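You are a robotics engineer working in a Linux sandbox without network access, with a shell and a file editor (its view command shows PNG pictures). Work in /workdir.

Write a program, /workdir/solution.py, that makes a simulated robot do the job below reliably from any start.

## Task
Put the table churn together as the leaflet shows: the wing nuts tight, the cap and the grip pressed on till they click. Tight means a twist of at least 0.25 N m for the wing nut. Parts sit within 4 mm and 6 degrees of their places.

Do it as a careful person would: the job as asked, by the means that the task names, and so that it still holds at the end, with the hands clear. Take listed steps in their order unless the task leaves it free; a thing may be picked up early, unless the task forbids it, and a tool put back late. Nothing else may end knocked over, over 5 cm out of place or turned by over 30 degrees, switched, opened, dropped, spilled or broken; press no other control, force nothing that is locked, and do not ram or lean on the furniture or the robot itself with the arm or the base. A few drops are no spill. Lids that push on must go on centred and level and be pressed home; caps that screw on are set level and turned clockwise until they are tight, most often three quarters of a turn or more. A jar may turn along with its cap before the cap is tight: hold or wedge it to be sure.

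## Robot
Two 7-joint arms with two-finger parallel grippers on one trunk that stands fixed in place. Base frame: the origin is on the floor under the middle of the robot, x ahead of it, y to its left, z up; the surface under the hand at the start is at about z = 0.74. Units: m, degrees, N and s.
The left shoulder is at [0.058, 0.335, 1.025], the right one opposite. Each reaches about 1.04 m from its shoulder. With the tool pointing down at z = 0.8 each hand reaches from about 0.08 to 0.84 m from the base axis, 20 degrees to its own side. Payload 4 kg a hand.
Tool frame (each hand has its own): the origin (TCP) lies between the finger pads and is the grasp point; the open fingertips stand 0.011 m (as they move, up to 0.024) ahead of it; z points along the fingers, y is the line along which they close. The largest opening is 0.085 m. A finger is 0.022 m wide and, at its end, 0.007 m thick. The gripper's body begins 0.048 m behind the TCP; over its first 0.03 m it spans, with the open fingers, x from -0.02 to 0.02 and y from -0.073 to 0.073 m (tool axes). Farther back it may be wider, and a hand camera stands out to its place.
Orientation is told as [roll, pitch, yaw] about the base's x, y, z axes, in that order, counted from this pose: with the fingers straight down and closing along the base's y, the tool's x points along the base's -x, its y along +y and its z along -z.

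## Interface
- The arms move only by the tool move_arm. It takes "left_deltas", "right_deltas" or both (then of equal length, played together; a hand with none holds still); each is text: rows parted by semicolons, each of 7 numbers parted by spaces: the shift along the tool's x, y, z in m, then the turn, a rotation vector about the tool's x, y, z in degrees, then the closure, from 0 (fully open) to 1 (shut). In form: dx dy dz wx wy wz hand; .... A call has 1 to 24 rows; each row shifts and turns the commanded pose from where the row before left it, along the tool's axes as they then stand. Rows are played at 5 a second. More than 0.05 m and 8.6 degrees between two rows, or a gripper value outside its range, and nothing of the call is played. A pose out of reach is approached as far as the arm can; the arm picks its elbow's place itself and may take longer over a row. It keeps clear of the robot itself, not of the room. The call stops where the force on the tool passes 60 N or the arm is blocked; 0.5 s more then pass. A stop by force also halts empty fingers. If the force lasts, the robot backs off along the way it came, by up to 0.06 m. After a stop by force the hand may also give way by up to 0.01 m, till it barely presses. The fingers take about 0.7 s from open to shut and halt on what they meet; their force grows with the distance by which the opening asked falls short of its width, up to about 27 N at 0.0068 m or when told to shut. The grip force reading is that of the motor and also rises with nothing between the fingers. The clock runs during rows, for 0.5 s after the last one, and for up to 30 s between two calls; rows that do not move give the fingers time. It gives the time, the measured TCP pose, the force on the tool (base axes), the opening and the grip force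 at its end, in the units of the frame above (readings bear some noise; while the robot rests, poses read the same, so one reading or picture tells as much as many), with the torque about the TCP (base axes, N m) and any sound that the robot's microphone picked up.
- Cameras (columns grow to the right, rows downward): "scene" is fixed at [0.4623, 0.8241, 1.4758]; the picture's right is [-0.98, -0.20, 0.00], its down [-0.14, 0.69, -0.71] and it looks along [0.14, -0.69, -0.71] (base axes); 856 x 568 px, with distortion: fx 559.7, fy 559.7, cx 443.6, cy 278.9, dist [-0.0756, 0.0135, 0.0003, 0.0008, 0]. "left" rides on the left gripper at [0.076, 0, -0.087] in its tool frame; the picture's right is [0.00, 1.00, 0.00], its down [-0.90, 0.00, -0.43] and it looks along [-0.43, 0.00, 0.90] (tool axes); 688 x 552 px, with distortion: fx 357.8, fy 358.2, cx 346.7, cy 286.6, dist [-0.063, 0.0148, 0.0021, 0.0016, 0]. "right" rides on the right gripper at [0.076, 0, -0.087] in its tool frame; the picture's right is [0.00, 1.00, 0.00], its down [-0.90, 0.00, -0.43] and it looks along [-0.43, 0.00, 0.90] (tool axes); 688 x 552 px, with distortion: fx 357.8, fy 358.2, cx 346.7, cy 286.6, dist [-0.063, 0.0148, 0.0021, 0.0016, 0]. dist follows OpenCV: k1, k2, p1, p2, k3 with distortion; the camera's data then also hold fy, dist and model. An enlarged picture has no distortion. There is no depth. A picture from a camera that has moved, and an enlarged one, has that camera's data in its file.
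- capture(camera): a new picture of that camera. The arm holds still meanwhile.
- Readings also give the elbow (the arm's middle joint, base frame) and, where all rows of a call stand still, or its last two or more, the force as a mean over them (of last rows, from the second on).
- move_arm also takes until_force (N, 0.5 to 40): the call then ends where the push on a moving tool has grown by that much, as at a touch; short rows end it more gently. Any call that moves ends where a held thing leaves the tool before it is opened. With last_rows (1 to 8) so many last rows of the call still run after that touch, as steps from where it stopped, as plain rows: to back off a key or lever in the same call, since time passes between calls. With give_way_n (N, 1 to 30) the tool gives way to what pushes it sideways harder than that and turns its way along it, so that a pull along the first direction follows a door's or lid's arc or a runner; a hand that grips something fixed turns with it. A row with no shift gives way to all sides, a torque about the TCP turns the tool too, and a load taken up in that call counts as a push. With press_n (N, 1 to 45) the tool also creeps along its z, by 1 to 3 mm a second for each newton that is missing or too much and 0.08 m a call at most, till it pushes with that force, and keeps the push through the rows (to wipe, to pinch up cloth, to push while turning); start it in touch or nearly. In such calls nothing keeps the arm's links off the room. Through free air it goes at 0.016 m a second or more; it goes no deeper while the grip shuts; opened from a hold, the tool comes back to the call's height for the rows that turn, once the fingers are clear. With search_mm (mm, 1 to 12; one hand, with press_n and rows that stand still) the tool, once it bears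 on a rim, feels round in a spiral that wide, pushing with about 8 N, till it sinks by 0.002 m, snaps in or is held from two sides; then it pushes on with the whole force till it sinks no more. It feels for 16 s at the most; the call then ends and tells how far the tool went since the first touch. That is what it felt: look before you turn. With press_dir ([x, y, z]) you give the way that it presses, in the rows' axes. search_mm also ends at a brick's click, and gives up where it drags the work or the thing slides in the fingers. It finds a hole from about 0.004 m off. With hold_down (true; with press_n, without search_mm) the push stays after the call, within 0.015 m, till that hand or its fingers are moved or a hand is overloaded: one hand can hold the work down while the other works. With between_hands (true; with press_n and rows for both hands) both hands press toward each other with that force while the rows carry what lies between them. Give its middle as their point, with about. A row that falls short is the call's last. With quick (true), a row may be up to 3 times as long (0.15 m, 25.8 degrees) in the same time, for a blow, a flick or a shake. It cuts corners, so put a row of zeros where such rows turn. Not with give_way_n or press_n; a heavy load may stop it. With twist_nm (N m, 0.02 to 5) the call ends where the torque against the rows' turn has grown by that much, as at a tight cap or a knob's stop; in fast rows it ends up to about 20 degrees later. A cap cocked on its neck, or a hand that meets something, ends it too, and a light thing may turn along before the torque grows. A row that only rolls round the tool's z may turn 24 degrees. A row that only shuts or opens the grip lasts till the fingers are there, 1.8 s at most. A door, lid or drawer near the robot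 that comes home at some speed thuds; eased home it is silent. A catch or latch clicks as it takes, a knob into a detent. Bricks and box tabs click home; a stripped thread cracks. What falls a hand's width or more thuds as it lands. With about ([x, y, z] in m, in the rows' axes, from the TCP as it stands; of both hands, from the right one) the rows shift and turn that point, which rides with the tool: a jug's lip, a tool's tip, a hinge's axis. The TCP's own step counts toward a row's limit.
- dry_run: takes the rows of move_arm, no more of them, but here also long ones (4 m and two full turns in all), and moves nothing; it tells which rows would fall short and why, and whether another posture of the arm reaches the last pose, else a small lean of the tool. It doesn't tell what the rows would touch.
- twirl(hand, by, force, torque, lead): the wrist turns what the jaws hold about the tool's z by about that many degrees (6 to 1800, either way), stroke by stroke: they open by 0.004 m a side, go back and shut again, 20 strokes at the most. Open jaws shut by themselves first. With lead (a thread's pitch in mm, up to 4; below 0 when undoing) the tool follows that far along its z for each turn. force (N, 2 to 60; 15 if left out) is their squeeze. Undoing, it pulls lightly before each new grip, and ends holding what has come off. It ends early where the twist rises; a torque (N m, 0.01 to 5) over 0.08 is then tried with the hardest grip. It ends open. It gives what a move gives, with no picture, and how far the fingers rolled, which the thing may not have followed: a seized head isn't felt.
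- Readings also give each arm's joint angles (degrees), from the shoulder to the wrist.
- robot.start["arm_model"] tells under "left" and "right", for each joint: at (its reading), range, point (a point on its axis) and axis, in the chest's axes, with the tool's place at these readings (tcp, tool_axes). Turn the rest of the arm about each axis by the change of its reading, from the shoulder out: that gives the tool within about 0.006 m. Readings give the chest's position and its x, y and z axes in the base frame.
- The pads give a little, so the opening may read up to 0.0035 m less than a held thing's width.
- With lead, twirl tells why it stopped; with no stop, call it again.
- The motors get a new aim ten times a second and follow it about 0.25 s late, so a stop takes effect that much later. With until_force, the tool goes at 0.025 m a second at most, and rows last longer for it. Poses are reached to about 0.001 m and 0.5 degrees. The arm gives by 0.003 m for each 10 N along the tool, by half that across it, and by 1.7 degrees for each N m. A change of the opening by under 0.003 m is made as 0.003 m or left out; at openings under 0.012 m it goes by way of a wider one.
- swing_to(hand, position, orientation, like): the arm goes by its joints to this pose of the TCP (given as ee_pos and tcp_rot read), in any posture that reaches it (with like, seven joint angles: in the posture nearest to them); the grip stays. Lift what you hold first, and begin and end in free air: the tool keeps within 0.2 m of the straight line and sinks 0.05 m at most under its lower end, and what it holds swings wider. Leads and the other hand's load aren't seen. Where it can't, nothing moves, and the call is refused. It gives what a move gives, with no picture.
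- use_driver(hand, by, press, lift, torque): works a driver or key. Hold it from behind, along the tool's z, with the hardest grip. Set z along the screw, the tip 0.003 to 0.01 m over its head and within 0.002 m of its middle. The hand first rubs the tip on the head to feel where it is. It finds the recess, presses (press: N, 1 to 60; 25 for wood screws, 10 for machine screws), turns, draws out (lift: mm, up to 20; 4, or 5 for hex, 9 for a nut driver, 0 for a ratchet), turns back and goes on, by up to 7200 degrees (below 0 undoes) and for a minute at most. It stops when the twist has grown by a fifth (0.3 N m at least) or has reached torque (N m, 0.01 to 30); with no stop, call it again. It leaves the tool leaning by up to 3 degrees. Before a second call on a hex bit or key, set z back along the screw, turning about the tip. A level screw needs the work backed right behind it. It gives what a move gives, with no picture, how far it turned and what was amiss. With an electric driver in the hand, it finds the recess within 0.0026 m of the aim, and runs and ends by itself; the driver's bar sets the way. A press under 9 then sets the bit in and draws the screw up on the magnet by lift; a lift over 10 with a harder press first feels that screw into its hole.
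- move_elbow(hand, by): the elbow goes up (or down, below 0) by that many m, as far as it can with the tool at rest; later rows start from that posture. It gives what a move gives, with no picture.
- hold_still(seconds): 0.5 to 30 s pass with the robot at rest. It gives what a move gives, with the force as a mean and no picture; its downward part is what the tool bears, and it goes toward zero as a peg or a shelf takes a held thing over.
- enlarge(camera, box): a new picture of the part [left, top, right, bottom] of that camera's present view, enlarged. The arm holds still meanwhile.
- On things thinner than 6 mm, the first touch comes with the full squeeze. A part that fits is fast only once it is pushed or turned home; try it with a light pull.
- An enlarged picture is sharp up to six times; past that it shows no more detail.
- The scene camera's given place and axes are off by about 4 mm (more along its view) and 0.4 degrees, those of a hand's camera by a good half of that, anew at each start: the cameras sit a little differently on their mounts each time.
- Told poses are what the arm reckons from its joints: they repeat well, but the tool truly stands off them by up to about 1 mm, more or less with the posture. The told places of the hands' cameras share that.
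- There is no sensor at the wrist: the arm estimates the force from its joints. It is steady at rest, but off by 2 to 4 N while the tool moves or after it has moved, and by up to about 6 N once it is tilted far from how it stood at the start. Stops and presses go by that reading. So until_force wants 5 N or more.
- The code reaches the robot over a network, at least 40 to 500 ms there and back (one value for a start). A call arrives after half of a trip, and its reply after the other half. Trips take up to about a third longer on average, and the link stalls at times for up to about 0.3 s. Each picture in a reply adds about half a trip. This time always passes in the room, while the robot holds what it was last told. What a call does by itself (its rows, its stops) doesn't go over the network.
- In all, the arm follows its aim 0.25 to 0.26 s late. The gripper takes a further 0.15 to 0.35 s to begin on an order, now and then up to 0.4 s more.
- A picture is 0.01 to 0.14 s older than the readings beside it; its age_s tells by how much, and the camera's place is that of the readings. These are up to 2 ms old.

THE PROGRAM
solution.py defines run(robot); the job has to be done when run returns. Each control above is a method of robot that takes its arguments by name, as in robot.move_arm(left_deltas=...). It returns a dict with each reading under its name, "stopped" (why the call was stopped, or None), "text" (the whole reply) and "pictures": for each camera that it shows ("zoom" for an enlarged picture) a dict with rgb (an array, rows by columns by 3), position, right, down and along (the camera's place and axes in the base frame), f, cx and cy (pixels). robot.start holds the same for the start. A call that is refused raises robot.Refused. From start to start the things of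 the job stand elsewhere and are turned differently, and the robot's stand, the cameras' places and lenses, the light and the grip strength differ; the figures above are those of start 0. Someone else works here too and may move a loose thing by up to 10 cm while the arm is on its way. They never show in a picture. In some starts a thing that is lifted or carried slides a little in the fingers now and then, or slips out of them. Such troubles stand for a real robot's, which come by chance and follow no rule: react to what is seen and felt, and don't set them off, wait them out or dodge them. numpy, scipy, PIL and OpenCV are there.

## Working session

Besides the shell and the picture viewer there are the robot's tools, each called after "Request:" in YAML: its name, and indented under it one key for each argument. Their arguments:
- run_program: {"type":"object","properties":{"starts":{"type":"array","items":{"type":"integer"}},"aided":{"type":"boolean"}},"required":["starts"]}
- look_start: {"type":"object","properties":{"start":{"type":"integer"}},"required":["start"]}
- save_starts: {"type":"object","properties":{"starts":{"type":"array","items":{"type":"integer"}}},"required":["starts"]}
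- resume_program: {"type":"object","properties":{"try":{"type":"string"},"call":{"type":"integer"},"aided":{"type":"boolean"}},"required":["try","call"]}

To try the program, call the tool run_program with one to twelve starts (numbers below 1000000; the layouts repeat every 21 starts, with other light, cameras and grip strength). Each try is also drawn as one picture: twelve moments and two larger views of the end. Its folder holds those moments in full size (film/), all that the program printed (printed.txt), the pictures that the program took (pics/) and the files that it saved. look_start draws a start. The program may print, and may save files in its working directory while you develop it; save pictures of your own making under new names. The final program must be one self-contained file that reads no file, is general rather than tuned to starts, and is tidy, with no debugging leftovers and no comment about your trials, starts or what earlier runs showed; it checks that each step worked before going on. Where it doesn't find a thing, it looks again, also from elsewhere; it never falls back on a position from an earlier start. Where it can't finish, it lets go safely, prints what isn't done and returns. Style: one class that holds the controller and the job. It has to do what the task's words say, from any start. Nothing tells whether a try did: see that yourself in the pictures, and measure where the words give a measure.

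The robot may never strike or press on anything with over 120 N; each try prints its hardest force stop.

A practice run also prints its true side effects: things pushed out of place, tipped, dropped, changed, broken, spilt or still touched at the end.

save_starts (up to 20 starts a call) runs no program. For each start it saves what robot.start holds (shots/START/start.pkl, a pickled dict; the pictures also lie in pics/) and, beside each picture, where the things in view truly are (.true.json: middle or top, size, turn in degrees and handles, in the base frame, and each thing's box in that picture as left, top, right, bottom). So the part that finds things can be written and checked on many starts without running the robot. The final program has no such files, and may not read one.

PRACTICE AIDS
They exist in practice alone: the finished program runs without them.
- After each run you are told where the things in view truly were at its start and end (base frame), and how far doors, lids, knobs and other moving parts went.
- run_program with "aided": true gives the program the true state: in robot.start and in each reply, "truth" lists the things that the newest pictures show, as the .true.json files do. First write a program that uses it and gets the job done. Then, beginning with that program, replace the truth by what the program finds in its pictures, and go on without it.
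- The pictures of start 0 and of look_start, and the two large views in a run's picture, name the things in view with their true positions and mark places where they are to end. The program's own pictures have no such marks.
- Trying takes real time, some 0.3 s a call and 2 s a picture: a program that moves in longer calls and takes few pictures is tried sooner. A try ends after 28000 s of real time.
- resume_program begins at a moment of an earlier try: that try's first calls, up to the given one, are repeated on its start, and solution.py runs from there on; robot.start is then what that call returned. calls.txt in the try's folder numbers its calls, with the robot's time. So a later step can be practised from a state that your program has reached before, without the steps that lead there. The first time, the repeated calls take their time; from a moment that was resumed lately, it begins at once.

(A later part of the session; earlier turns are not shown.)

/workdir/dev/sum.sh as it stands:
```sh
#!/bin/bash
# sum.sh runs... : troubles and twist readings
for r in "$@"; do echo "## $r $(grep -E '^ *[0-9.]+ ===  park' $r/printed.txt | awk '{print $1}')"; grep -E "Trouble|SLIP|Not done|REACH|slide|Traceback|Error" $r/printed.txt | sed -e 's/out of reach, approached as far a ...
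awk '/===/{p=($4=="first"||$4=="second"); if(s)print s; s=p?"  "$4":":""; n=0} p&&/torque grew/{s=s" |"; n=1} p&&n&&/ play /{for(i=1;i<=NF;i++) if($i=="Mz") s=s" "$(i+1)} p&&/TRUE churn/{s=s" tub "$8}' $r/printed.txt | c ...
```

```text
--------------------------------------------------------------------------------------------------------------------------------------------------------------------------------------------------------------------------------------------------------------------------------------------------------------------------------------------------------------------------------------------------------------------------------------------------------------------------------------------------------------------------------------------------------------------------------------------------------------------------------------------------------------------------------------------------------------------------------------------------------------------------------------------------------------------------------------------------------------------------------------------------------------------------------------------------------------------------------------------------------------------------------------------------------------------------------------------------------------------------------------------------------------------------------------------------------------------------------------------------------------------------------------------------------------------------------------------------------------------------------------------------------------------------------------------------------------------------------------------------------------------------------------------------------------------------------------------------------------------------------------------------------------------------------------------------------------------------------------------------------------------------------------------------------------------------------------------------------------------------------------------------------------------------------------------------------------------------------------------------------------------------------------------------------------------------------------------------------------------------------------------------------------------------------------------------------------------------------------------------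-------------------------------------------------------------------------------------------------------------------------------------------------------------------------------------------------------------------------------------------------------------------------------------------------------------------------------------------------

start 114: the program ran to its end; ended at 1072 s after 531 calls; force stops 0; side effects: none; picture: runs/030_start114/film.png
truly, at the start (base frame, m): churn tub middle [0.674, -0.031, 0.825], turned 162.0 degrees; cream can middle [0.74, 0.286, 0.796], turned -105.0 degrees; dasher middle [0.643, 0.214, 0.826], turned -85.0 degrees; can lid middle [0.6, 0.326, 0.757], turned -105.0 degrees; red bridge middle [0.659, -0.27, 0.751], turned -2.0 degrees; black crank middle [0.542, -0.394, 0.766], turned 67.0 degrees; wing nut middle [0.742, -0.342, 0.754], turned -22.0 degrees; wing nut middle [0.74, -0.408, 0.754], turned 8.0 degrees; shaft cap middle [0.661, -0.364, 0.752], turned -55.0 degrees; wooden grip middle [0.616, -0.393, 0.756], turned 106.0 degrees; crank tray middle [0.657, -0.34, 0.747], turned -92.0 degrees; cream can tray middle [0.661, 0.261, 0.747], turned -105.0 degrees
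truly, at the end (base frame, m): churn tub middle [0.572, -0.034, 0.825], turned 151.0 degrees; cream can middle [0.573, -0.034, 0.806], turned -157.0 degrees; dasher middle [0.573, -0.034, 0.84], turned 60.0 degrees; can lid middle [0.573, -0.034, 0.864], turned -88.0 degrees; red bridge middle [0.572, -0.033, 0.889], turned -29.0 degrees; black crank middle [0.56, -0.057, 0.918], turned -119.0 degrees; wing nut middle [0.654, -0.079, 0.906], turned -70.0 degrees; wing nut middle [0.491, 0.011, 0.906], turned 131.0 degrees; shaft cap middle [0.573, -0.034, 0.92], turned 114.0 degrees; wooden grip middle [0.546, -0.083, 0.934], turned -54.0 degrees; crank tray middle [0.657, -0.341, 0.747], turned -91.0 degrees; cream can tray middle [0.661, 0.261, 0.747], turned -105.0 degrees
-------------------------------------------------------------------------------------------------------------------------------------------------------------------------------------------------------------------------------------------------------------------------------------------------------------------------------------------------------------------------------------------------------------------------------------------------------------------------------------------------------------------------------------------------------------------------------------------------------------------------------------------------------------------------------------------------------------------------------------------------------------------------------------------------------------------------------------------------------------------------------------------------------------------------------------------------------------------------------------------------------------------------------------------------------------------------------------------------------------------------------------------------------------------------------------------------------------------------------------------------------------------------------------------------------------------------------------------------------------------------------------------------------------------------------------------------------------------------------------------------------------------------------------------------------------------------------------------------------------------------------------------------------------------------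--------------------------------------------------------------------------------------------------------------------------------------------------------------------------------------------------------------------------------------------------------------------------------------------------------------------------------------------------------------------------------------------------------------------------------------------------------------------------------------------------------------------------------------------------------------------------------------------------------------------------------------------------------------------------------------------------------------------------------------------------------------------------------------------------------------------------------------------------------------------------------------------------------------------------

start 115: the program ran to its end; ended at 930 s after 513 calls; force stops 0; side effects: none; picture: runs/030_start115/film.png
truly, at the start (base frame, m): churn tub middle [0.622, 0.036, 0.825], turned 109.0 degrees; cream can middle [0.697, 0.392, 0.796], turned -84.0 degrees; dasher middle [0.632, 0.289, 0.826], turned -64.0 degrees; can lid middle [0.552, 0.379, 0.757], turned -84.0 degrees; red bridge middle [0.635, -0.191, 0.751], turned 1.0 degrees; black crank middle [0.552, -0.332, 0.766], turned -120.0 degrees; wing nut middle [0.721, -0.26, 0.754], turned -19.0 degrees; wing nut middle [0.722, -0.326, 0.754], turned 11.0 degrees; shaft cap middle [0.632, -0.276, 0.752], turned 135.0 degrees; wooden grip middle [0.614, -0.323, 0.756], turned 173.0 degrees; crank tray middle [0.636, -0.261, 0.747], turned -89.0 degrees; cream can tray middle [0.632, 0.339, 0.747],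 turned -84.0 degrees
truly, at the end (base frame, m): churn tub middle [0.594, 0.03, 0.825], turned 108.0 degrees; cream can middle [0.594, 0.031, 0.806], turned 13.0 degrees; dasher middle [0.595, 0.032, 0.84], turned -160.0 degrees; can lid middle [0.595, 0.031, 0.864], turned -66.0 degrees; red bridge middle [0.594, 0.031, 0.889], turned -72.0 degrees; black crank middle [0.571, 0.023, 0.918], turned -161.0 degrees; wing nut middle [0.565, 0.118, 0.906], turned -48.0 degrees; wing nut middle [0.623, -0.058, 0.906], turned 113.0 degrees; shaft cap middle [0.595, 0.032, 0.92], turned 81.0 degrees; wooden grip middle [0.543, 0.014, 0.934], turned 140.0 degrees; cream can tray middle [0.632, 0.339, 0.747], turned -84.0 degrees; crank tray middle [0.636, -0.261, 0.747], turned -89.0 degrees
-------------------------------------------------------------------------------------------------------------------------------------------------------------------------------------------------------------------------------------------------------------------------------------------------------------------------------------------------------------------------------------------------------------------------------------------------------------------------------------------------------------------------------------------------------------------------------------------------------------------------------------------------------------------------------------------------------------------------------------------------------------------------------------------------------------------------------------------------------------------------------------------------------------------------------------------------------------------------------------------------------------------------------------------------------------------------------------------------------------------------------------------------------------------------------------------------------------------------------------------------------------------------------------------------------------------------------------------------------------------------------------------------------------------------------------------------------------------------------------------------------------------------------------------------------------------------------------------------------------------------------------------------------------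--------------------------------------------------------------------------------------------------------------------------------------------------------------------------------------------------------------------------------------------------------------------------------------------------------------------------------------------------------------------------------------------------------------------------------------------------------------------------------------------------------------------------------------------------------------------------------------------------------------------------------------------------------------------------------------------------------------------------------------------------------------------------------------------------------------------------------------------------------------------------------------------------------------------------------------

start 116: the program ran to its end; ended at 977 s after 487 calls; force stops 0; side effects: none; picture: runs/030_start116/film.png
truly, at the start (base frame, m): churn tub middle [0.615, 0.064, 0.825], turned 66.0 degrees; cream can middle [0.629, 0.401, 0.796], turned -97.0 degrees; dasher middle [0.542, 0.316, 0.826], turned -77.0 degrees; can lid middle [0.485, 0.423, 0.757], turned -97.0 degrees; red bridge middle [0.585, -0.169, 0.751], turned -9.0 degrees; black crank middle [0.464, -0.286, 0.766], turned 83.0 degrees; wing nut middle [0.658, -0.252, 0.754], turned -29.0 degrees; wing nut middle [0.647, -0.317, 0.754], turned 1.0 degrees; shaft cap middle [0.574, -0.238, 0.752], turned -99.0 degrees; wooden grip middle [0.587, -0.289, 0.756], turned 88.0 degrees; crank tray middle [0.574, -0.238, 0.747], turned -99.0 degrees; cream can tray middle [0.553, 0.365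, 0.747], turned -97.0 degrees
truly, at the end (base frame, m): churn tub middle [0.527, 0.021, 0.825], turned 58.0 degrees; cream can middle [0.528, 0.021, 0.806], turned -61.0 degrees; dasher middle [0.528, 0.021, 0.84], turned 57.0 degrees; can lid middle [0.528, 0.021, 0.864], turned -100.0 degrees; red bridge middle [0.528, 0.022, 0.889], turned -122.0 degrees; black crank middle [0.506, 0.035, 0.918], turned 148.0 degrees; wing nut middle [0.576, 0.1, 0.906], turned -54.0 degrees; wing nut middle [0.478, -0.058, 0.906], turned -57.0 degrees; shaft cap middle [0.528, 0.021, 0.92], turned 28.0 degrees; wooden grip middle [0.481, 0.05, 0.934], turned -32.0 degrees; cream can tray middle [0.553, 0.365, 0.747], turned -97.0 degrees; crank tray middle [0.574, -0.24, 0.747], turned -99.0 degrees
--------------------------------------------------------------------------------------------------------------------------------------------------------------------------------------------------------------------------------------------------------------------------------------------------------------------------------------------------------------------------------------------------------------------------------------------------------------------------------------------------------------------------------------------------------------------------------------------------------------------------------------------------------------------------------------------------------------------------------------------------------------------------------------------------------------------------------------------------------------------------------------------------------------------------------------------------------------------------------------------------------------------------------------------------------------------------------------------------------------------------------------------------------------------------------------------------------------------------------------------------------------------------------------------------------------------------------------------------------------------------------------------------------------------------------------------------------------------------------------------------------------------------------------------------------------------------------------------------------------------------------------------------------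-------------------------------------------------------------------------------------------------------------------------------------------------------------------------------------------------------------------------------------------------------------------------------------------------------------------------------------------------------------------------------------------------------------------------------------------------------------------------------------------------------------------------------------------------------------------------------------------------------------------------------------------------------------------------------------------------------------------------------------------------------------------------------------------------------------------------------------------------------------------------------------------------------------------------------------------

start 117: the program ran to its end; ended at 1133 s after 517 calls; force stops 0; side effects: none; picture: runs/030_start117/film.png
truly, at the start (base frame, m): churn tub middle [0.646, -0.082, 0.825], turned 5.0 degrees; cream can middle [0.621, 0.29, 0.796], turned -76.0 degrees; dasher middle [0.571, 0.18, 0.826], turned -56.0 degrees; can lid middle [0.466, 0.274, 0.757], turned -74.0 degrees; red bridge middle [0.595, -0.29, 0.751], turned -17.0 degrees; black crank middle [0.502, -0.384, 0.766], turned 116.0 degrees; wing nut middle [0.656, -0.382, 0.754], turned -37.0 degrees; wing nut middle [0.636, -0.445, 0.754], turned -7.0 degrees; shaft cap middle [0.574, -0.357, 0.752], turned -107.0 degrees; wooden grip middle [0.555, -0.421, 0.767], turned -107.0 degrees; crank tray middle [0.574, -0.357, 0.747], turned -107.0 degrees; cream can tray middle [0.564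, 0.23, 0.747], turned -76.0 degrees
truly, at the end (base frame, m): churn tub middle [0.561, -0.033, 0.825], turned 1.0 degrees; cream can middle [0.561, -0.032, 0.806], turned -74.0 degrees; dasher middle [0.563, -0.032, 0.84], turned 92.0 degrees; can lid middle [0.562, -0.031, 0.864], turned -59.0 degrees; red bridge middle [0.562, -0.031, 0.889], turned 1.0 degrees; black crank middle [0.564, -0.058, 0.918], turned -88.0 degrees; wing nut middle [0.654, -0.03, 0.906], turned -66.0 degrees; wing nut middle [0.469, -0.035, 0.906], turned 132.0 degrees; shaft cap middle [0.563, -0.032, 0.92], turned -29.0 degrees; wooden grip middle [0.565, -0.087, 0.934], turned -32.0 degrees; crank tray middle [0.574, -0.358, 0.747], turned -107.0 degrees; cream can tray middle [0.564, 0.23, 0.747], turned -76.0 degrees
------------------------------------------------------------------------------------------------------------------------------------------------------------------------------------------------------------------------------------------------------------------------------------------------------------------------------------------------------------------------------------------------------------------------------------------------------------------------------------------------------------------------------------------------------------------------------------------------------------------------------------------------------------------------------------------------------------------------------------------------------------------------------------------------------------------------------------------------------------------------------------------------------------------------------------------------------------------------------------------------------------------------------------------------------------------------------------------------------------------------------------------------------------------------------------------------------------------------------------------------------------------------------------------------------------------------------------------------------------------------------------------------------------------------------------------------------------------------------------------------------------------------------------------------------------------------------------------------------------------------------------------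---------------------------------------------------------------------------------------------------------------------------------------------------------------------------------------------------------------------------------------------------------------------------------------------------------------------------------------------------------------------------------------------------------------------------------------------------------------------------------------------------------------------------------------------------------------------------------------------------------------------------------------------------------------------------------------------------------------------------------------------------------------------------------------------------------------------------------------------------------------------------------------------------------------------------------------------------------

start 118: the program ran to its end; ended at 1002 s after 524 calls; force stops 0; side effects: none; picture: runs/030_start118/film.png
truly, at the start (base frame, m): churn tub middle [0.622, 0.018, 0.825], turned 39.0 degrees; cream can middle [0.591, 0.376, 0.796], turned -85.0 degrees; dasher middle [0.524, 0.275, 0.826], turned -65.0 degrees; can lid middle [0.446, 0.367, 0.757], turned -85.0 degrees; red bridge middle [0.549, -0.209, 0.751], turned 4.0 degrees; black crank middle [0.458, -0.319, 0.766], turned -136.0 degrees; wing nut middle [0.638, -0.273, 0.754], turned -16.0 degrees; wing nut middle [0.642, -0.339, 0.754], turned 14.0 degrees; shaft cap middle [0.553, -0.278, 0.752], turned -86.0 degrees; wooden grip middle [0.557, -0.344, 0.767], turned -86.0 degrees; cream can tray middle [0.525, 0.326, 0.747], turned -85.0 degrees; crank tray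 middle [0.553, -0.278, 0.747], turned -86.0 degrees; leaflet middle [0.889, -0.044, 0.873], turned -93.0 degrees
truly, at the end (base frame, m): churn tub middle [0.543, -0.011, 0.825], turned 36.0 degrees; cream can middle [0.543, -0.011, 0.806], turned -59.0 degrees; dasher middle [0.543, -0.011, 0.84], turned -146.0 degrees; can lid middle [0.543, -0.011, 0.864], turned -79.0 degrees; red bridge middle [0.543, -0.011, 0.889], turned -144.0 degrees; black crank middle [0.528, 0.011, 0.918], turned 123.0 degrees; wing nut middle [0.618, 0.043, 0.906], turned -63.0 degrees; wing nut middle [0.467, -0.066, 0.906], turned 121.0 degrees; shaft cap middle [0.543, -0.011, 0.92], turned 140.0 degrees; wooden grip middle [0.512, 0.035, 0.934], turned 168.0 degrees; cream can tray middle [0.525, 0.326, 0.747], turned -85.0 degrees; crank tray middle [0.553, -0.278, 0.747], turned -86.0 degrees
---------------------------------------------------------------------------------------------------------------------------------------------------------------------------------------------------------------------------------------------------------------------------------------------------------------------------------------------------------------------------------------------------------------------------------------------------------------------------------------------------------------------------------------------------------------------------------------------------------------------------------------------------------------------------------------------------------------------------------------------------------------------------------------------------------------------------------------------------------------------------------------------------------------------------------------------------------------------------------------------------------------------------------------------------------------------------------------------------------------------------------------------------------------------------------------------------------------------------------------------------------------------------------------------------------------------------------------------------------------------------------------------------------------------------------------------------------------------------------------------------------------------------------------------------------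------------------------------------------------------------------------------------------------------------------------------------------------------------------------------------------------------------------------------------------------------------------------------------------------------------------------------------------------------------------------------------------------------------------------------------------------------------------------------------------------------------------------------------------------------------------------------------------------------------------------------------------------------------------------------------------------------------------------------------------------------------------------------------------------------------------------------------------------------------------------------------------------------------------------------------------------------------------------------------------------------------------------------------------

start 119: the program ran to its end; ended at 1110 s after 555 calls; force stops 0; side effects: none; picture: runs/030_start119/film.png
truly, at the start (base frame, m): churn tub middle [0.632, 0.046, 0.825], turned 73.0 degrees; cream can middle [0.625, 0.397, 0.796], turned -88.0 degrees; dasher middle [0.553, 0.3, 0.826], turned -68.0 degrees; can lid middle [0.48, 0.417, 0.757], turned -11.0 degrees; red bridge middle [0.531, -0.164, 0.751], turned -5.0 degrees; black crank middle [0.442, -0.253, 0.766], turned -87.0 degrees; wing nut middle [0.61, -0.241, 0.754], turned -25.0 degrees; wing nut middle [0.605, -0.307, 0.754], turned 5.0 degrees; shaft cap middle [0.501, -0.243, 0.752], turned -164.0 degrees; wooden grip middle [0.549, -0.244, 0.756], turned -174.0 degrees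; cream can tray middle [0.557, 0.35, 0.747], turned -88.0 degrees; crank tray middle [0.525, -0.234, 0.747], turned -95.0 degrees; leaflet middle [0.902, 0.097, 0.873], turned -88.0 degrees
truly, at the end (base frame, m): churn tub middle [0.543, 0.012, 0.825], turned 69.0 degrees; cream can middle [0.543, 0.013, 0.806], turned -37.0 degrees; dasher middle [0.544, 0.013, 0.84], turned -110.0 degrees; can lid middle [0.544, 0.013, 0.864], turned 6.0 degrees; red bridge middle [0.543, 0.013, 0.889], turned -111.0 degrees; black crank middle [0.52, 0.023, 0.918], turned 159.0 degrees; wing nut middle [0.509, -0.074, 0.906], turned -60.0 degrees; wing nut middle [0.577, 0.099, 0.906], turned 138.0 degrees; shaft cap middle [0.544, 0.013, 0.92], turned 85.0 degrees; wooden grip middle [0.493, 0.033, 0.934], turned 169.0 degrees; cream can tray middle [0.557, 0.35, 0.747], turned -88.0 degrees; crank tray middle [0.525, -0.234, 0.747], turned -95.0 degrees
---------------------------------------------------------------------------------------------------------------------------------------------------------------------------------------------------------------------------------------------------------------------------------------------------------------------------------------------------------------------------------------------------------------------------------------------------------------------------------------------------------------------------------------------------------------------------------------------------------------------------------------------------------------------------------------------------------------------------------------------------------------------------------------------------------------------------------------------------------------------------------------------------------------------------------------------------------------------------------------------------------------------------------------------------------------------------------------------------------------------------------------------------------------------------------------------------------------------------------------------------------------------------------------------------------------------------------------------------------------------------------------------------------------------------------------------------------------------------------------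------------------------------------------------------------------------------------------------------------------------------------------------------------------------------------------------------------------------------------------------------------------------------------------------------------------------------------------------------------------------------------------------------------------------------------------------------------------------------------------------------------------------------------------------------------------------------------------------------------------------------------------------------------------------------------------------------------------------------------------------------------------------------------------------------------------------------------------------------------------------------------------------------------------------------------------------------------------------------------------------------------------------------------------------------------------------------------------------------------

start 120: the program ran to its end; ended at 786 s after 453 calls; force stops 0; side effects: none; picture: runs/030_start120/film.png
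truly, at the start (base frame, m): churn tub middle [0.582, 0.071, 0.825], turned -112.0 degrees; cream can middle [0.639, 0.394, 0.796], turned -101.0 degrees; dasher middle [0.546, 0.315, 0.826], turned -81.0 degrees; can lid middle [0.497, 0.425, 0.757], turned -101.0 degrees; red bridge middle [0.545, -0.157, 0.751], turned -6.0 degrees; black crank middle [0.454, -0.244, 0.766], turned -88.0 degrees; wing nut middle [0.622, -0.235, 0.754], turned -26.0 degrees; wing nut middle [0.615, -0.301, 0.754], turned 4.0 degrees; shaft cap middle [0.553, -0.242, 0.752], turned 70.0 degrees; wooden grip middle [0.53, -0.292, 0.767], turned -96.0 degrees; crank tray middle [0.537, -0.227, 0.747], turned -96.0 degrees; cream can tray middle [0.561, 0.363, 0.747], turned -101.0 degrees
truly, at the end (base frame, m): churn tub middle [0.519, 0.033, 0.825], turned -119.0 degrees; cream can middle [0.519, 0.032, 0.806], turned -52.0 degrees; dasher middle [0.52, 0.034, 0.84], turned -117.0 degrees; can lid middle [0.52, 0.033, 0.864], turned -100.0 degrees; red bridge middle [0.519, 0.034, 0.889], turned -118.0 degrees; black crank middle [0.497, 0.047, 0.918], turned 151.0 degrees; wing nut middle [0.474, -0.049, 0.906], turned -55.0 degrees; wing nut middle [0.563, 0.114, 0.906], turned -52.0 degrees; shaft cap middle [0.52, 0.034, 0.92], turned 18.0 degrees; wooden grip middle [0.471, 0.061, 0.934], turned 141.0 degrees; cream can tray middle [0.561, 0.363, 0.747], turned -101.0 degrees; crank tray middle [0.537, -0.227, 0.747], turned -96.0 degrees
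------------------------------------------------------------------------------------------------------------------------------------------------------------------------------------------------------------------------------------------------------------------------------------------------------------------------------------------------------------------------------------------------------------------------------------------------------------------------------------------------------------------------------------------------------------------------------------------------------------------------------------------------------------------------------------------------------------------------------------------------------------------------------------------------------------------------------------------------------------------------------------------------------------------------------------------------------------------------------------------------------------------------------------------------------------------------------------------------------------------------------------------------------------------------------------------------------------------------------------------------------------------------------------------------------------------------------------------------------------------------------------------------------------------------------------------------------------------------------------------------------------------------------------------------------------------------------------------------------------------------------------------------------------------------------------------------------------------------------------------------------------------------------------------------------------------------------------------------------------------------------------------------------------------------------------------------------------------------------------------------------------------------------------------------------------------------------------------------------------------------------------------------------------------------------------------------------------------------------------------------------------------------------------------------------------------------------------------------------------------------------------------------------------------------------------------------------------------------------------------------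---------------------------------------------------------------------------------------------------

start 121: the program ran to its end; ended at 926 s after 484 calls; force stops 0; side effects: none; picture: runs/030_start121/film.png
truly, at the start (base frame, m): churn tub middle [0.381, 0.018, 0.825], turned -67.0 degrees; cream can middle [0.563, 0.363, 0.796], turned -86.0 degrees; dasher middle [0.496, 0.262, 0.826], turned -66.0 degrees; can lid middle [0.418, 0.355, 0.757], turned -86.0 degrees; red bridge middle [0.473, -0.203, 0.751], turned 11.0 degrees; black crank middle [0.394, -0.341, 0.766], turned -98.0 degrees; wing nut middle [0.569, -0.256, 0.754], turned -9.0 degrees; wing nut middle [0.581, -0.321, 0.754], turned 21.0 degrees; shaft cap middle [0.488, -0.288, 0.752], turned 32.0 degrees; wooden grip middle [0.525, -0.325, 0.756], turned 17.0 degrees; crank tray middle [0.486, -0.272, 0.747], turned -79.0 degrees; cream can tray middle [0.497, 0.313, 0.747], turned -86.0 degrees
truly, at the end (base frame, m): churn tub middle [0.38, 0.018, 0.825], turned -69.0 degrees; cream can middle [0.38, 0.019, 0.806], turned 20.0 degrees; dasher middle [0.38, 0.02, 0.84], turned -157.0 degrees; can lid middle [0.38, 0.02, 0.864], turned -80.0 degrees; red bridge middle [0.38, 0.019, 0.889], turned -69.0 degrees; black crank middle [0.356, 0.011, 0.918], turned -158.0 degrees; wing nut middle [0.346, 0.105, 0.906], turned -29.0 degrees; wing nut middle [0.414, -0.068, 0.906], turned 133.0 degrees; shaft cap middle [0.38, 0.02, 0.92], turned -63.0 degrees; wooden grip middle [0.329, 0.0, 0.934], turned 127.0 degrees; cream can tray middle [0.497, 0.313, 0.747], turned -86.0 degrees; crank tray middle [0.486, -0.272, 0.747], turned -79.0 degrees
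------------------------------------------------------------------------------------------------------------------------------------------------------------------------------------------------------------------------------------------------------------------------------------------------------------------------------------------------------------------------------------------------------------------------------------------------------------------------------------------------------------------------------------------------------------------------------------------------------------------------------------------------------------------------------------------------------------------------------------------------------------------------------------------------------------------------------------------------------------------------------------------------------------------------------------------------------------------------------------------------------------------------------------------------------------------------------------------------------------------------------------------------------------------------------------------------------------------------------------------------------------------------------------------------------------------------------------------------------------------------------------------------------------------------------------------------------------------------------------------------------------------------------------------------------------------------------------------------------------------------------------------------------------------------------------------------------------------------------------------------------------------------------------------------------------------------------------------------------------------------------------------------------------------------------------------------------------------------------------------------------------------------------------------------------------------------------------------------------------------------------------------------------------------------------------------------------------------------------------------------------------------------------------------------------------------------------------------------------------------------------------------------------------------------------------------------------------------------------------------------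---------------------------------------------------------------------------------------------------

start 122: the program ran to its end; ended at 925 s after 518 calls; force stops 0; side effects: none; picture: runs/030_start122/film.png
truly, at the start (base frame, m): churn tub middle [0.552, -0.074, 0.825], turned 90.0 degrees; cream can middle [0.571, 0.296, 0.796], turned -77.0 degrees; dasher middle [0.519, 0.187, 0.826], turned -57.0 degrees; can lid middle [0.429, 0.266, 0.757], turned -77.0 degrees; red bridge middle [0.532, -0.298, 0.751], turned -2.0 degrees; black crank middle [0.462, -0.365, 0.766], turned 32.0 degrees; wing nut middle [0.614, -0.371, 0.754], turned -22.0 degrees; wing nut middle [0.612, -0.437, 0.754], turned 8.0 degrees; shaft cap middle [0.477, -0.432, 0.752], turned 125.0 degrees; wooden grip middle [0.527, -0.434, 0.767], turned -92.0 degrees; crank tray middle [0.529, -0.368, 0.747], turned -92.0 degrees
truly, at the end (base frame, m): churn tub middle [0.54, -0.064, 0.825], turned 82.0 degrees; cream can middle [0.541, -0.065, 0.806], turned 5.0 degrees; dasher middle [0.543, -0.065, 0.84], turned 81.0 degrees; can lid middle [0.542, -0.064, 0.864], turned -69.0 degrees; red bridge middle [0.541, -0.064, 0.889], turned -98.0 degrees; black crank middle [0.517, -0.061, 0.918], turned 172.0 degrees; wing nut middle [0.528, -0.157, 0.906], turned -63.0 degrees; shaft cap middle [0.543, -0.065, 0.92], turned -162.0 degrees; wooden grip middle [0.488, -0.057, 0.934], turned -10.0 degrees; crank tray middle [0.529, -0.368, 0.747], turned -92.0 degrees; cream can tray middle [0.513, 0.237, 0.747], turned -77.0 degrees
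------------------------------------------------------------------------------------------------------------------------------------------------------------------------------------------------------------------------------------------------------------------------------------------------------------------------------------------------------------------------------------------------------------------------------------------------------------------------------------------------------------------------------------------------------------------------------------------------------------------------------------------------------------------------------------------------------------------------------------------------------------------------------------------------------------------------------------------------------------------------------------------------------------------------------------------------------------------------------------------------------------------------------------------------------------------------------------------------------------------------------------------------------------------------------------------------------------------------------------------------------------------------------------------------------------------------------------------------------------------------------------------------------------------------------------------------------------------------------------------------------------------------------------------------------------------------------------------------------------------------------------------------------------------------------------------------------------------------------------------------------------------------------------------------------------------------------------------------------------------------------------------------------------------------------------------------------------------------------------------------------------------------------------------------------------------------------------------------------------------------------------------------------------------------------------------------------------------------------------------------------------------------------------------------------------------------------------------------------------------------------------------------------------------------------------------------------------------------------------------------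---------------------------------------------------------------------------------------------------
```

```bash
cd /workdir && cp -r src dev/src_v6 && W=110 dev/sum.sh runs/030_* | grep -v " slide "; echo; for r in runs/030_*; do echo -n "${r#runs/030_start}: "; grep -E "fit#[0-9]+ v[0-9]+ nut" $r/printed.txt | tr -d '[]' | awk '$8>885 && $8<906 {printf "%s@%s ", $5, $8}'; grep -c snap $r/printed.txt; done
```

```text
## runs/030_start111 962.3
  first: | -0.14 0.42 0.60 0.63 0.71
  second: | -0.04 0.09 0.05 -0.01 0.06 0.12 0.05 0.05 0.04 0.02 -0.02 -0.09 0.01 | -0.07 0.43 0.39 0.29 0.21 0.38 0.50 0.33 0.29 0.33 0.66
## runs/030_start112 1063.2
  first: | -0.14 0.06 -0.01 0.39 0.44 0.61 0.55
  second: | -0.10 0.01 0.11 0.40 0.66 0.45 0.61 0.50
## runs/030_start113 892.7
  first: | -0.11 0.11 0.12 0.25 0.45 0.53 0.63
  second: | -0.31 0.02 0.05 0.34 0.57
## runs/030_start114 1066.4
  first: | -0.10 0.19 0.54 0.80
  second: | -0.11 0.28 0.51 0.52 0.72 0.75 0.76
## runs/030_start115 924.7
  first: | -0.12 0.17 0.43 0.39 0.43 0.53
  second: | -0.14 0.10 0.39 0.58 0.56
## runs/030_start116 971.2
  first: | -0.19 0.25 0.43 0.65
  second: | -0.17 0.41 0.62 0.56
## runs/030_start117 1126.7
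Trouble: the first nut is no longer where it was
 829.8 SLIP crank since shut 1.9 tcp [ 513.3 -406.1 922.3] y-63.8 l0.3 F [-1. 1.3 -0.5] Mz -0.01 o 0.0 J [-46,
Trouble: the right arm stopped: stopped in row 5 (right hand): the held thing left the tool; the commanded pos
  first: | -0.12 0.29 0.56 0.52 0.49
  second: | -0.10 0.23 0.27 0.50 0.54 0.54
## runs/030_start118 997.4
 212.1 SLIP dasher since shut 1.4 tcp [525.5 274.2 990.7] y-4.5 l0.4 F [-0.5 -0.7 -0.1] Mz -0.10 o 0.0 J [-19,
Trouble: the left arm stopped: stopped in row 4 (left hand): the held thing left the tool; the commanded pose 
  first: | -0.18 0.45 0.39 0.69 0.74 0.76
  second: | 0.04 0.07 0.00 0.08 0.22 0.20 0.11 0.11 0.21 0.34 0.29 0.13 0.19 0.13 0.11 0.12 0.10 0.13 0.19 0.17 0.23 0.18 0.02 0.14 0.11 -0.05 | -0.01 0.62 0.68 0.61
## runs/030_start119 1104.0
 269.0 SLIP lid since shut 2.0 tcp [478.8 417.4 970.2] y14.5 l0.1 F [ 0.7 -0.6 -1.3] Mz 0.09 o 0.0 J [-39, 25,
Trouble: the left arm stopped: stopped in row 7 (left hand): the held thing left the tool; the commanded pose 
 314.2 SLIP lid since shut 1.6 tcp [483.5 416.5 885.3] y14.8 l0.3 F [1.4 2.1 0. ] Mz 0.05 o 0.0 J [-38, 33, -3
Trouble: the left arm stopped: stopped in row 4 (left hand): the held thing left the tool; the commanded pose 
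  first: | -0.22 0.11 0.42 0.55 0.48
  second: | -0.01 -0.02 0.32 0.52 0.75
## runs/030_start120 781.6
  first: | -0.16 0.17 0.34 0.50 0.67
  second: | -0.01 0.31 0.42 0.62 0.59 0.62
## runs/030_start121 920.0
  first: | -0.03 0.39 0.48 0.38 0.45 0.32 0.47 0.55 0.42 0.70
  second: | -0.02 0.51 0.58 0.52 0.61
## runs/030_start122 920.4
 239.5 SLIP lid since shut 1.4 tcp [428.4 268.8 908.1] y-1.1 l0.4 F [-1.9 1.3 0.6] Mz 0.11 o 0.0 J [-18, 23, -
Trouble: the left arm stopped: stopped in row 5 (left hand): the held thing left the tool; the commanded pose 
 326.5 SLIP bridge since shut 1.3 tcp [ 532.1 -298.1 873.2] y-2.0 l0.1 F [1.5 0.2 0.2] Mz 0.01 o 8.4 J [-10, 3
Trouble: the right arm stopped: stopped in row 4 (right hand): the held thing left the tool; the commanded pos
Trouble: the second nut is no longer where it was
  first: | -0.12 0.01 0.50 0.50 0.63
  second: | -0.02 0.26 0.54 0.55 0.69

111: 0.77@896.9 0.77@897.2 2
112: 0.80@895.6 0.72@896.3 2
113: 0.86@895.2 0.75@896.6 2
114: 0.68@897. 0.64@894.2 0.72@896.8 2
115: 0.74@896.7 0.73@896.4 2
116: 0.76@896.5 0.76@895.9 2
117: 0.71@897. 0.67@896.7 0.39@894.6 2
118: 0.74@896.8 0.75@896.4 2
119: 0.74@896.8 0.75@896.7 2
120: 0.76@896.7 0.76@895.8 2
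121: 0.75@897. 0.71@896.7 2
122: 0.75@896.6 0.71@896.5 2
```

Request:
run_program:
  starts: [123,124,125,126,127,128,129,130,131,132,133,134]
  aided: false

```text
start 123: the program ran to its end; ended at 1069 s after 562 calls; force stops 0; side effects: none; picture: runs/031_start123/film.png
truly, at the start (base frame, m): churn tub middle [0.642, 0.105, 0.825], turned 13.0 degrees; cream can middle [0.672, 0.46, 0.796], turned -94.0 degrees; dasher middle [0.59, 0.372, 0.826], turned -74.0 degrees; can lid middle [0.528, 0.475, 0.757], turned -94.0 degrees; red bridge middle [0.653, -0.118, 0.751], turned -13.0 degrees; black crank middle [0.534, -0.241, 0.766], turned 90.0 degrees; wing nut middle [0.72, -0.206, 0.754], turned -33.0 degrees; wing nut middle [0.705, -0.27, 0.754], turned -3.0 degrees; shaft cap middle [0.603, -0.168, 0.752], turned -136.0 degrees; wooden grip middle [0.588, -0.239, 0.756], turned 140.0 degrees; crank tray middle [0.637, -0.187, 0.747], turned -103.0 degrees; cream can tray middle [0.599, 0.421, 0.747], turned -94.0 degrees
truly, at the end (base frame, m): churn tub middle [0.522, 0.089, 0.825], turned -28.0 degrees; cream can middle [0.522, 0.088, 0.806], turned -155.0 degrees; dasher middle [0.521, 0.089, 0.84], turned 59.0 degrees; can lid middle [0.521, 0.089, 0.864], turned -92.0 degrees; red bridge middle [0.522, 0.089, 0.889], turned -28.0 degrees; black crank middle [0.508, 0.067, 0.918], turned -120.0 degrees; wing nut middle [0.44, 0.133, 0.906], turned -35.0 degrees; wing nut middle [0.603, 0.045, 0.906], turned -52.0 degrees; shaft cap middle [0.521, 0.089, 0.92], turned -71.0 degrees; wooden grip middle [0.493, 0.041, 0.934], turned -30.0 degrees; cream can tray middle [0.599, 0.421, 0.747], turned -94.0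 degrees; crank tray middle [0.637, -0.187, 0.747], turned -103.0 degrees
----------------------------------------------------------------------------------------------------------------------------------------------------------------------------------------------------------------------------------------------------------------------------------------------------------------------------------------------------------------------------------------------------------------------------------------------------------------------------------------------------------------------------------------------------------------------------------------------------------------------------------------------------------------------------------------------------------------------------------------------------------------------------------------------------------------------------------------------------------------------------------------------------------------------------------------------------------------------------------------------------------------------------------------------------------------------------------------------------------------------------------------------------------------------------------------------------------------------------------------------------------------------------------------------------------------------------------------------------------------------------------------------------------------------------------------------------------------------------------------------------------------------------------------------------------------------------------------------------------------------------------------------------------------------------------------------------------------------------------------------------------------------------------------------------------------------------------------------------------------------------------------------------------------------------------------------------------------------------------------------------------------------------------------------------------------------------------------------------------------------------------------------------------------------------------------------------------------------------------------------------------------------------------------------------------------------------------------------------------------------------------------------------------------------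-----------------------------------------------------------------------------------------------------------------------------------------------------------------------------

start 124: the program ran to its end; ended at 904 s after 499 calls; force stops 0; side effects: none; picture: runs/031_start124/film.png
truly, at the start (base frame, m): churn tub middle [0.585, -0.066, 0.825], turned -161.0 degrees; cream can middle [0.614, 0.353, 0.796], turned -71.0 degrees; dasher middle [0.575, 0.239, 0.826], turned -51.0 degrees; can lid middle [0.476, 0.308, 0.757], turned -71.0 degrees; red bridge middle [0.56, -0.258, 0.751], turned -1.0 degrees; black crank middle [0.484, -0.366, 0.766], turned 90.0 degrees; wing nut middle [0.644, -0.329, 0.754], turned -21.0 degrees; wing nut middle [0.643, -0.395, 0.754], turned 9.0 degrees; shaft cap middle [0.581, -0.334, 0.752], turned 32.0 degrees; wooden grip middle [0.443, -0.355, 0.756], turned 147.0 degrees; cream can tray middle [0.563, 0.288, 0.747], turned -71.0 degrees; crank tray middle [0.559, -0.328, 0.747], turned -91.0 degrees
truly, at the end (base frame, m): churn tub middle [0.55, -0.04, 0.825], turned -168.0 degrees; cream can middle [0.55, -0.041, 0.806], turned -55.0 degrees; dasher middle [0.551, -0.039, 0.84], turned 11.0 degrees; can lid middle [0.55, -0.04, 0.864], turned -58.0 degrees; red bridge middle [0.55, -0.04, 0.889], turned 13.0 degrees; black crank middle [0.557, -0.065, 0.918], turned -77.0 degrees; wing nut middle [0.64, -0.02, 0.906], turned -72.0 degrees; wing nut middle [0.459, -0.06, 0.906], turned 124.0 degrees; shaft cap middle [0.551, -0.039, 0.92], turned 100.0 degrees; wooden grip middle [0.563, -0.093, 0.934], turned -29.0 degrees; crank tray middle [0.559, -0.327, 0.747], turned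 -91.0 degrees; cream can tray middle [0.563, 0.288, 0.747], turned -71.0 degrees
--------------------------------------------------------------------------------------------------------------------------------------------------------------------------------------------------------------------------------------------------------------------------------------------------------------------------------------------------------------------------------------------------------------------------------------------------------------------------------------------------------------------------------------------------------------------------------------------------------------------------------------------------------------------------------------------------------------------------------------------------------------------------------------------------------------------------------------------------------------------------------------------------------------------------------------------------------------------------------------------------------------------------------------------------------------------------------------------------------------------------------------------------------------------------------------------------------------------------------------------------------------------------------------------------------------------------------------------------------------------------------------------------------------------------------------------------------------------------------------------------------------------------------------------------------------------------------------------------------------------------------------------------------------------------------------------------------------------------------------------------------------------------------------------------------------------------------------------------------------------------------------------------------------------------------------------------------------------------------------------------------------------------------------------------------------------------------------------------------------------------------------------------------------------------------------------------------------------------------------------------------------------------------------------------------------------------------------------------------------------------------------------------------------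-------------------------------------------------------------------------------------------------------------------------------------------------------------------------------------

start 125: the program ran to its end; ended at 885 s after 504 calls; force stops 0; side effects: none; picture: runs/031_start125/film.png
truly, at the start (base frame, m): churn tub middle [0.696, -0.041, 0.825], turned 126.0 degrees; cream can middle [0.721, 0.31, 0.796], turned -84.0 degrees; dasher middle [0.655, 0.209, 0.826], turned -64.0 degrees; can lid middle [0.576, 0.299, 0.757], turned -84.0 degrees; red bridge middle [0.66, -0.25, 0.751], turned 0.0 degrees; black crank middle [0.589, -0.339, 0.766], turned 91.0 degrees; wing nut middle [0.745, -0.32, 0.754], turned -20.0 degrees; wing nut middle [0.745, -0.386, 0.754], turned 10.0 degrees; shaft cap middle [0.683, -0.342, 0.752], turned -172.0 degrees; wooden grip middle [0.66, -0.386, 0.767], turned -90.0 degrees; crank tray middle [0.66, -0.32, 0.747], turned -90.0 degrees; cream can tray middle [0.655, 0.259, 0.747], turned -84.0 degrees
truly, at the end (base frame, m): churn tub middle [0.579, -0.014, 0.825], turned 115.0 degrees; cream can middle [0.579, -0.014, 0.806], turned 25.0 degrees; dasher middle [0.58, -0.014, 0.84], turned 24.0 degrees; can lid middle [0.58, -0.014, 0.864], turned -62.0 degrees; red bridge middle [0.579, -0.014, 0.889], turned -65.0 degrees; black crank middle [0.557, -0.024, 0.918], turned -157.0 degrees; wing nut middle [0.618, -0.099, 0.906], turned 124.0 degrees; shaft cap middle [0.58, -0.014, 0.92], turned -51.0 degrees; wooden grip middle [0.53, -0.036, 0.934], turned -7.0 degrees; crank tray middle [0.66, -0.32, 0.747], turned -90.0 degrees; cream can tray middle [0.655, 0.259, 0.747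], turned -84.0 degrees
------------------------------------------------------------------------------------------------------------------------------------------------------------------------------------------------------------------------------------------------------------------------------------------------------------------------------------------------------------------------------------------------------------------------------------------------------------------------------------------------------------------------------------------------------------------------------------------------------------------------------------------------------------------------------------------------------------------------------------------------------------------------------------------------------------------------------------------------------------------------------------------------------------------------------------------------------------------------------------------------------------------------------------------------------------------------------------------------------------------------------------------------------------------------------------------------------------------------------------------------------------------------------------------------------------------------------------------------------------------------------------------------------------------------------------------------------------------------------------------------------------------------------------------------------------------------------------------------------------------------------------------------------------------------------------------------------------------------------------------------------------------------------------------------------------------------------------------------------------------------------------------------------------------------------------------------------------------------------------------------------------------------------------------------------------------------------------------------------------------------------------------------------------------------------------------------------------------------------------------------------------------------------------------------------------------------------------------------------------------------------------------------------------------------------------------------------------------------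---------------------------------------------------------------------------------------------------------------------------

start 126: the program ran to its end; ended at 942 s after 488 calls; force stops 0; side effects: none; picture: runs/031_start126/film.png
truly, at the start (base frame, m): churn tub middle [0.628, 0.126, 0.825], turned 102.0 degrees; cream can middle [0.701, 0.454, 0.796], turned -94.0 degrees; dasher middle [0.62, 0.364, 0.826], turned -74.0 degrees; can lid middle [0.557, 0.467, 0.757], turned -94.0 degrees; red bridge middle [0.604, -0.098, 0.751], turned 13.0 degrees; black crank middle [0.521, -0.215, 0.766], turned 134.0 degrees; wing nut middle [0.703, -0.147, 0.754], turned -7.0 degrees; wing nut middle [0.718, -0.211, 0.754], turned 23.0 degrees; shaft cap middle [0.619, -0.188, 0.752], turned -96.0 degrees; wooden grip middle [0.636, -0.231, 0.767], turned -77.0 degrees; cream can tray middle [0.628, 0.414, 0.747], turned -94.0 degrees; crank tray middle [0.621, -0.166, 0.747], turned -77.0 degrees
truly, at the end (base frame, m): churn tub middle [0.523, 0.077, 0.825], turned 101.0 degrees; cream can middle [0.523, 0.077, 0.806], turned -23.0 degrees; dasher middle [0.523, 0.078, 0.84], turned 9.0 degrees; can lid middle [0.523, 0.078, 0.864], turned -83.0 degrees; red bridge middle [0.524, 0.077, 0.889], turned -79.0 degrees; black crank middle [0.497, 0.073, 0.918], turned -170.0 degrees; wing nut middle [0.54, -0.014, 0.906], turned -57.0 degrees; wing nut middle [0.505, 0.168, 0.906], turned 137.0 degrees; shaft cap middle [0.523, 0.078, 0.92], turned 26.0 degrees; wooden grip middle [0.468, 0.068, 0.934], turned -2.0 degrees; cream can tray middle [0.628, 0.414, 0.747], turned -94.0 degrees; crank tray middle [0.621, -0.166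, 0.747], turned -77.0 degrees
-----------------------------------------------------------------------------------------------------------------------------------------------------------------------------------------------------------------------------------------------------------------------------------------------------------------------------------------------------------------------------------------------------------------------------------------------------------------------------------------------------------------------------------------------------------------------------------------------------------------------------------------------------------------------------------------------------------------------------------------------------------------------------------------------------------------------------------------------------------------------------------------------------------------------------------------------------------------------------------------------------------------------------------------------------------------------------------------------------------------------------------------------------------------------------------------------------------------------------------------------------------------------------------------------------------------------------------------------------------------------------------------------------------------------------------------------------------------------------------------------------------------------------------------------------------------------------------------------------------------------------------------------------------------------------------------------------------------------------------------------------------------------------------------------------------------------------------------------------------------------------------------------------------------------------------------------------------------------------------------------------------------------------------------------------------------------------------------------------------------------------------------------------------------------------------------------------------------------------------------------------------------------------------------------------------------------------------------------------------------------------------------------------------------------------------------------------------------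----------------------------------------------------------------------------------------------------------------------------------

start 127: the program ran to its end; ended at 964 s after 544 calls; force stops 0; side effects: none; picture: runs/031_start127/film.png
truly, at the start (base frame, m): churn tub middle [0.564, 0.096, 0.825], turned -174.0 degrees; cream can middle [0.615, 0.417, 0.796], turned -87.0 degrees; dasher middle [0.545, 0.318, 0.826], turned -67.0 degrees; can lid middle [0.47, 0.412, 0.757], turned -87.0 degrees; red bridge middle [0.536, -0.15, 0.751], turned 5.0 degrees; black crank middle [0.463, -0.292, 0.766], turned 31.0 degrees; wing nut middle [0.626, -0.213, 0.754], turned -15.0 degrees; wing nut middle [0.632, -0.278, 0.754], turned 15.0 degrees; shaft cap middle [0.499, -0.215, 0.752], turned -162.0 degrees; wooden grip middle [0.547, -0.286, 0.767], turned -85.0 degrees; crank tray middle [0.542, -0.22, 0.747], turned -85.0 degrees; cream can tray middle [0.547, 0.368, 0.747], turned -87.0 degrees
truly, at the end (base frame, m): churn tub middle [0.514, 0.075, 0.825], turned 156.0 degrees; cream can middle [0.515, 0.075, 0.806], turned -128.0 degrees; dasher middle [0.514, 0.076, 0.84], turned -24.0 degrees; can lid middle [0.515, 0.076, 0.864], turned -110.0 degrees; red bridge middle [0.514, 0.075, 0.889], turned -24.0 degrees; black crank middle [0.504, 0.052, 0.918], turned -113.0 degrees; wing nut middle [0.429, 0.113, 0.906], turned -37.0 degrees; wing nut middle [0.599, 0.037, 0.906], turned 100.0 degrees; shaft cap middle [0.514, 0.076, 0.92], turned -93.0 degrees; wooden grip middle [0.492, 0.025, 0.934], turned 6.0 degrees; cream can tray middle [0.547, 0.368, 0.747], turned -87.0 degrees; crank tray middle [0.542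, -0.22, 0.747], turned -85.0 degrees
----------------------------------------------------------------------------------------------------------------------------------------------------------------------------------------------------------------------------------------------------------------------------------------------------------------------------------------------------------------------------------------------------------------------------------------------------------------------------------------------------------------------------------------------------------------------------------------------------------------------------------------------------------------------------------------------------------------------------------------------------------------------------------------------------------------------------------------------------------------------------------------------------------------------------------------------------------------------------------------------------------------------------------------------------------------------------------------------------------------------------------------------------------------------------------------------------------------------------------------------------------------------------------------------------------------------------------------------------------------------------------------------------------------------------------------------------------------------------------------------------------------------------------------------------------------------------------------------------------------------------------------------------------------------------------------------------------------------------------------------------------------------------------------------------------------------------------------------------------------------------------------------------------------------------------------------------------------------------------------------------------------------------------------------------------------------------------------------------------------------------------------------------------------------------------------------------------------------------------------------------------------------------------------------------------------------------------------------------------------------------------------------------------------------------------------------------------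-----------------------------------------------------------------------------------------------------------------------------------------

start 128: the program ran to its end; ended at 1010 s after 554 calls; force stops 0; side effects: none; picture: runs/031_start128/film.png
truly, at the start (base frame, m): churn tub middle [0.566, 0.099, 0.825], turned -152.0 degrees; cream can middle [0.645, 0.42, 0.796], turned -109.0 degrees; dasher middle [0.543, 0.354, 0.826], turned -89.0 degrees; can lid middle [0.509, 0.47, 0.757], turned -109.0 degrees; red bridge middle [0.573, -0.09, 0.751], turned -2.0 degrees; black crank middle [0.489, -0.184, 0.766], turned -84.0 degrees; wing nut middle [0.656, -0.162, 0.754], turned -22.0 degrees; wing nut middle [0.654, -0.228, 0.754], turned 8.0 degrees; shaft cap middle [0.571, -0.16, 0.752], turned -92.0 degrees; wooden grip middle [0.55, -0.223, 0.756], turned -3.0 degrees; crank tray middle [0.571, -0.16, 0.747], turned -92.0 degrees; cream can tray middle [0.564, 0.4, 0.747], turned -109.0 degrees; leaflet middle [0.89, 0.062, 0.873], turned -90.0 degrees
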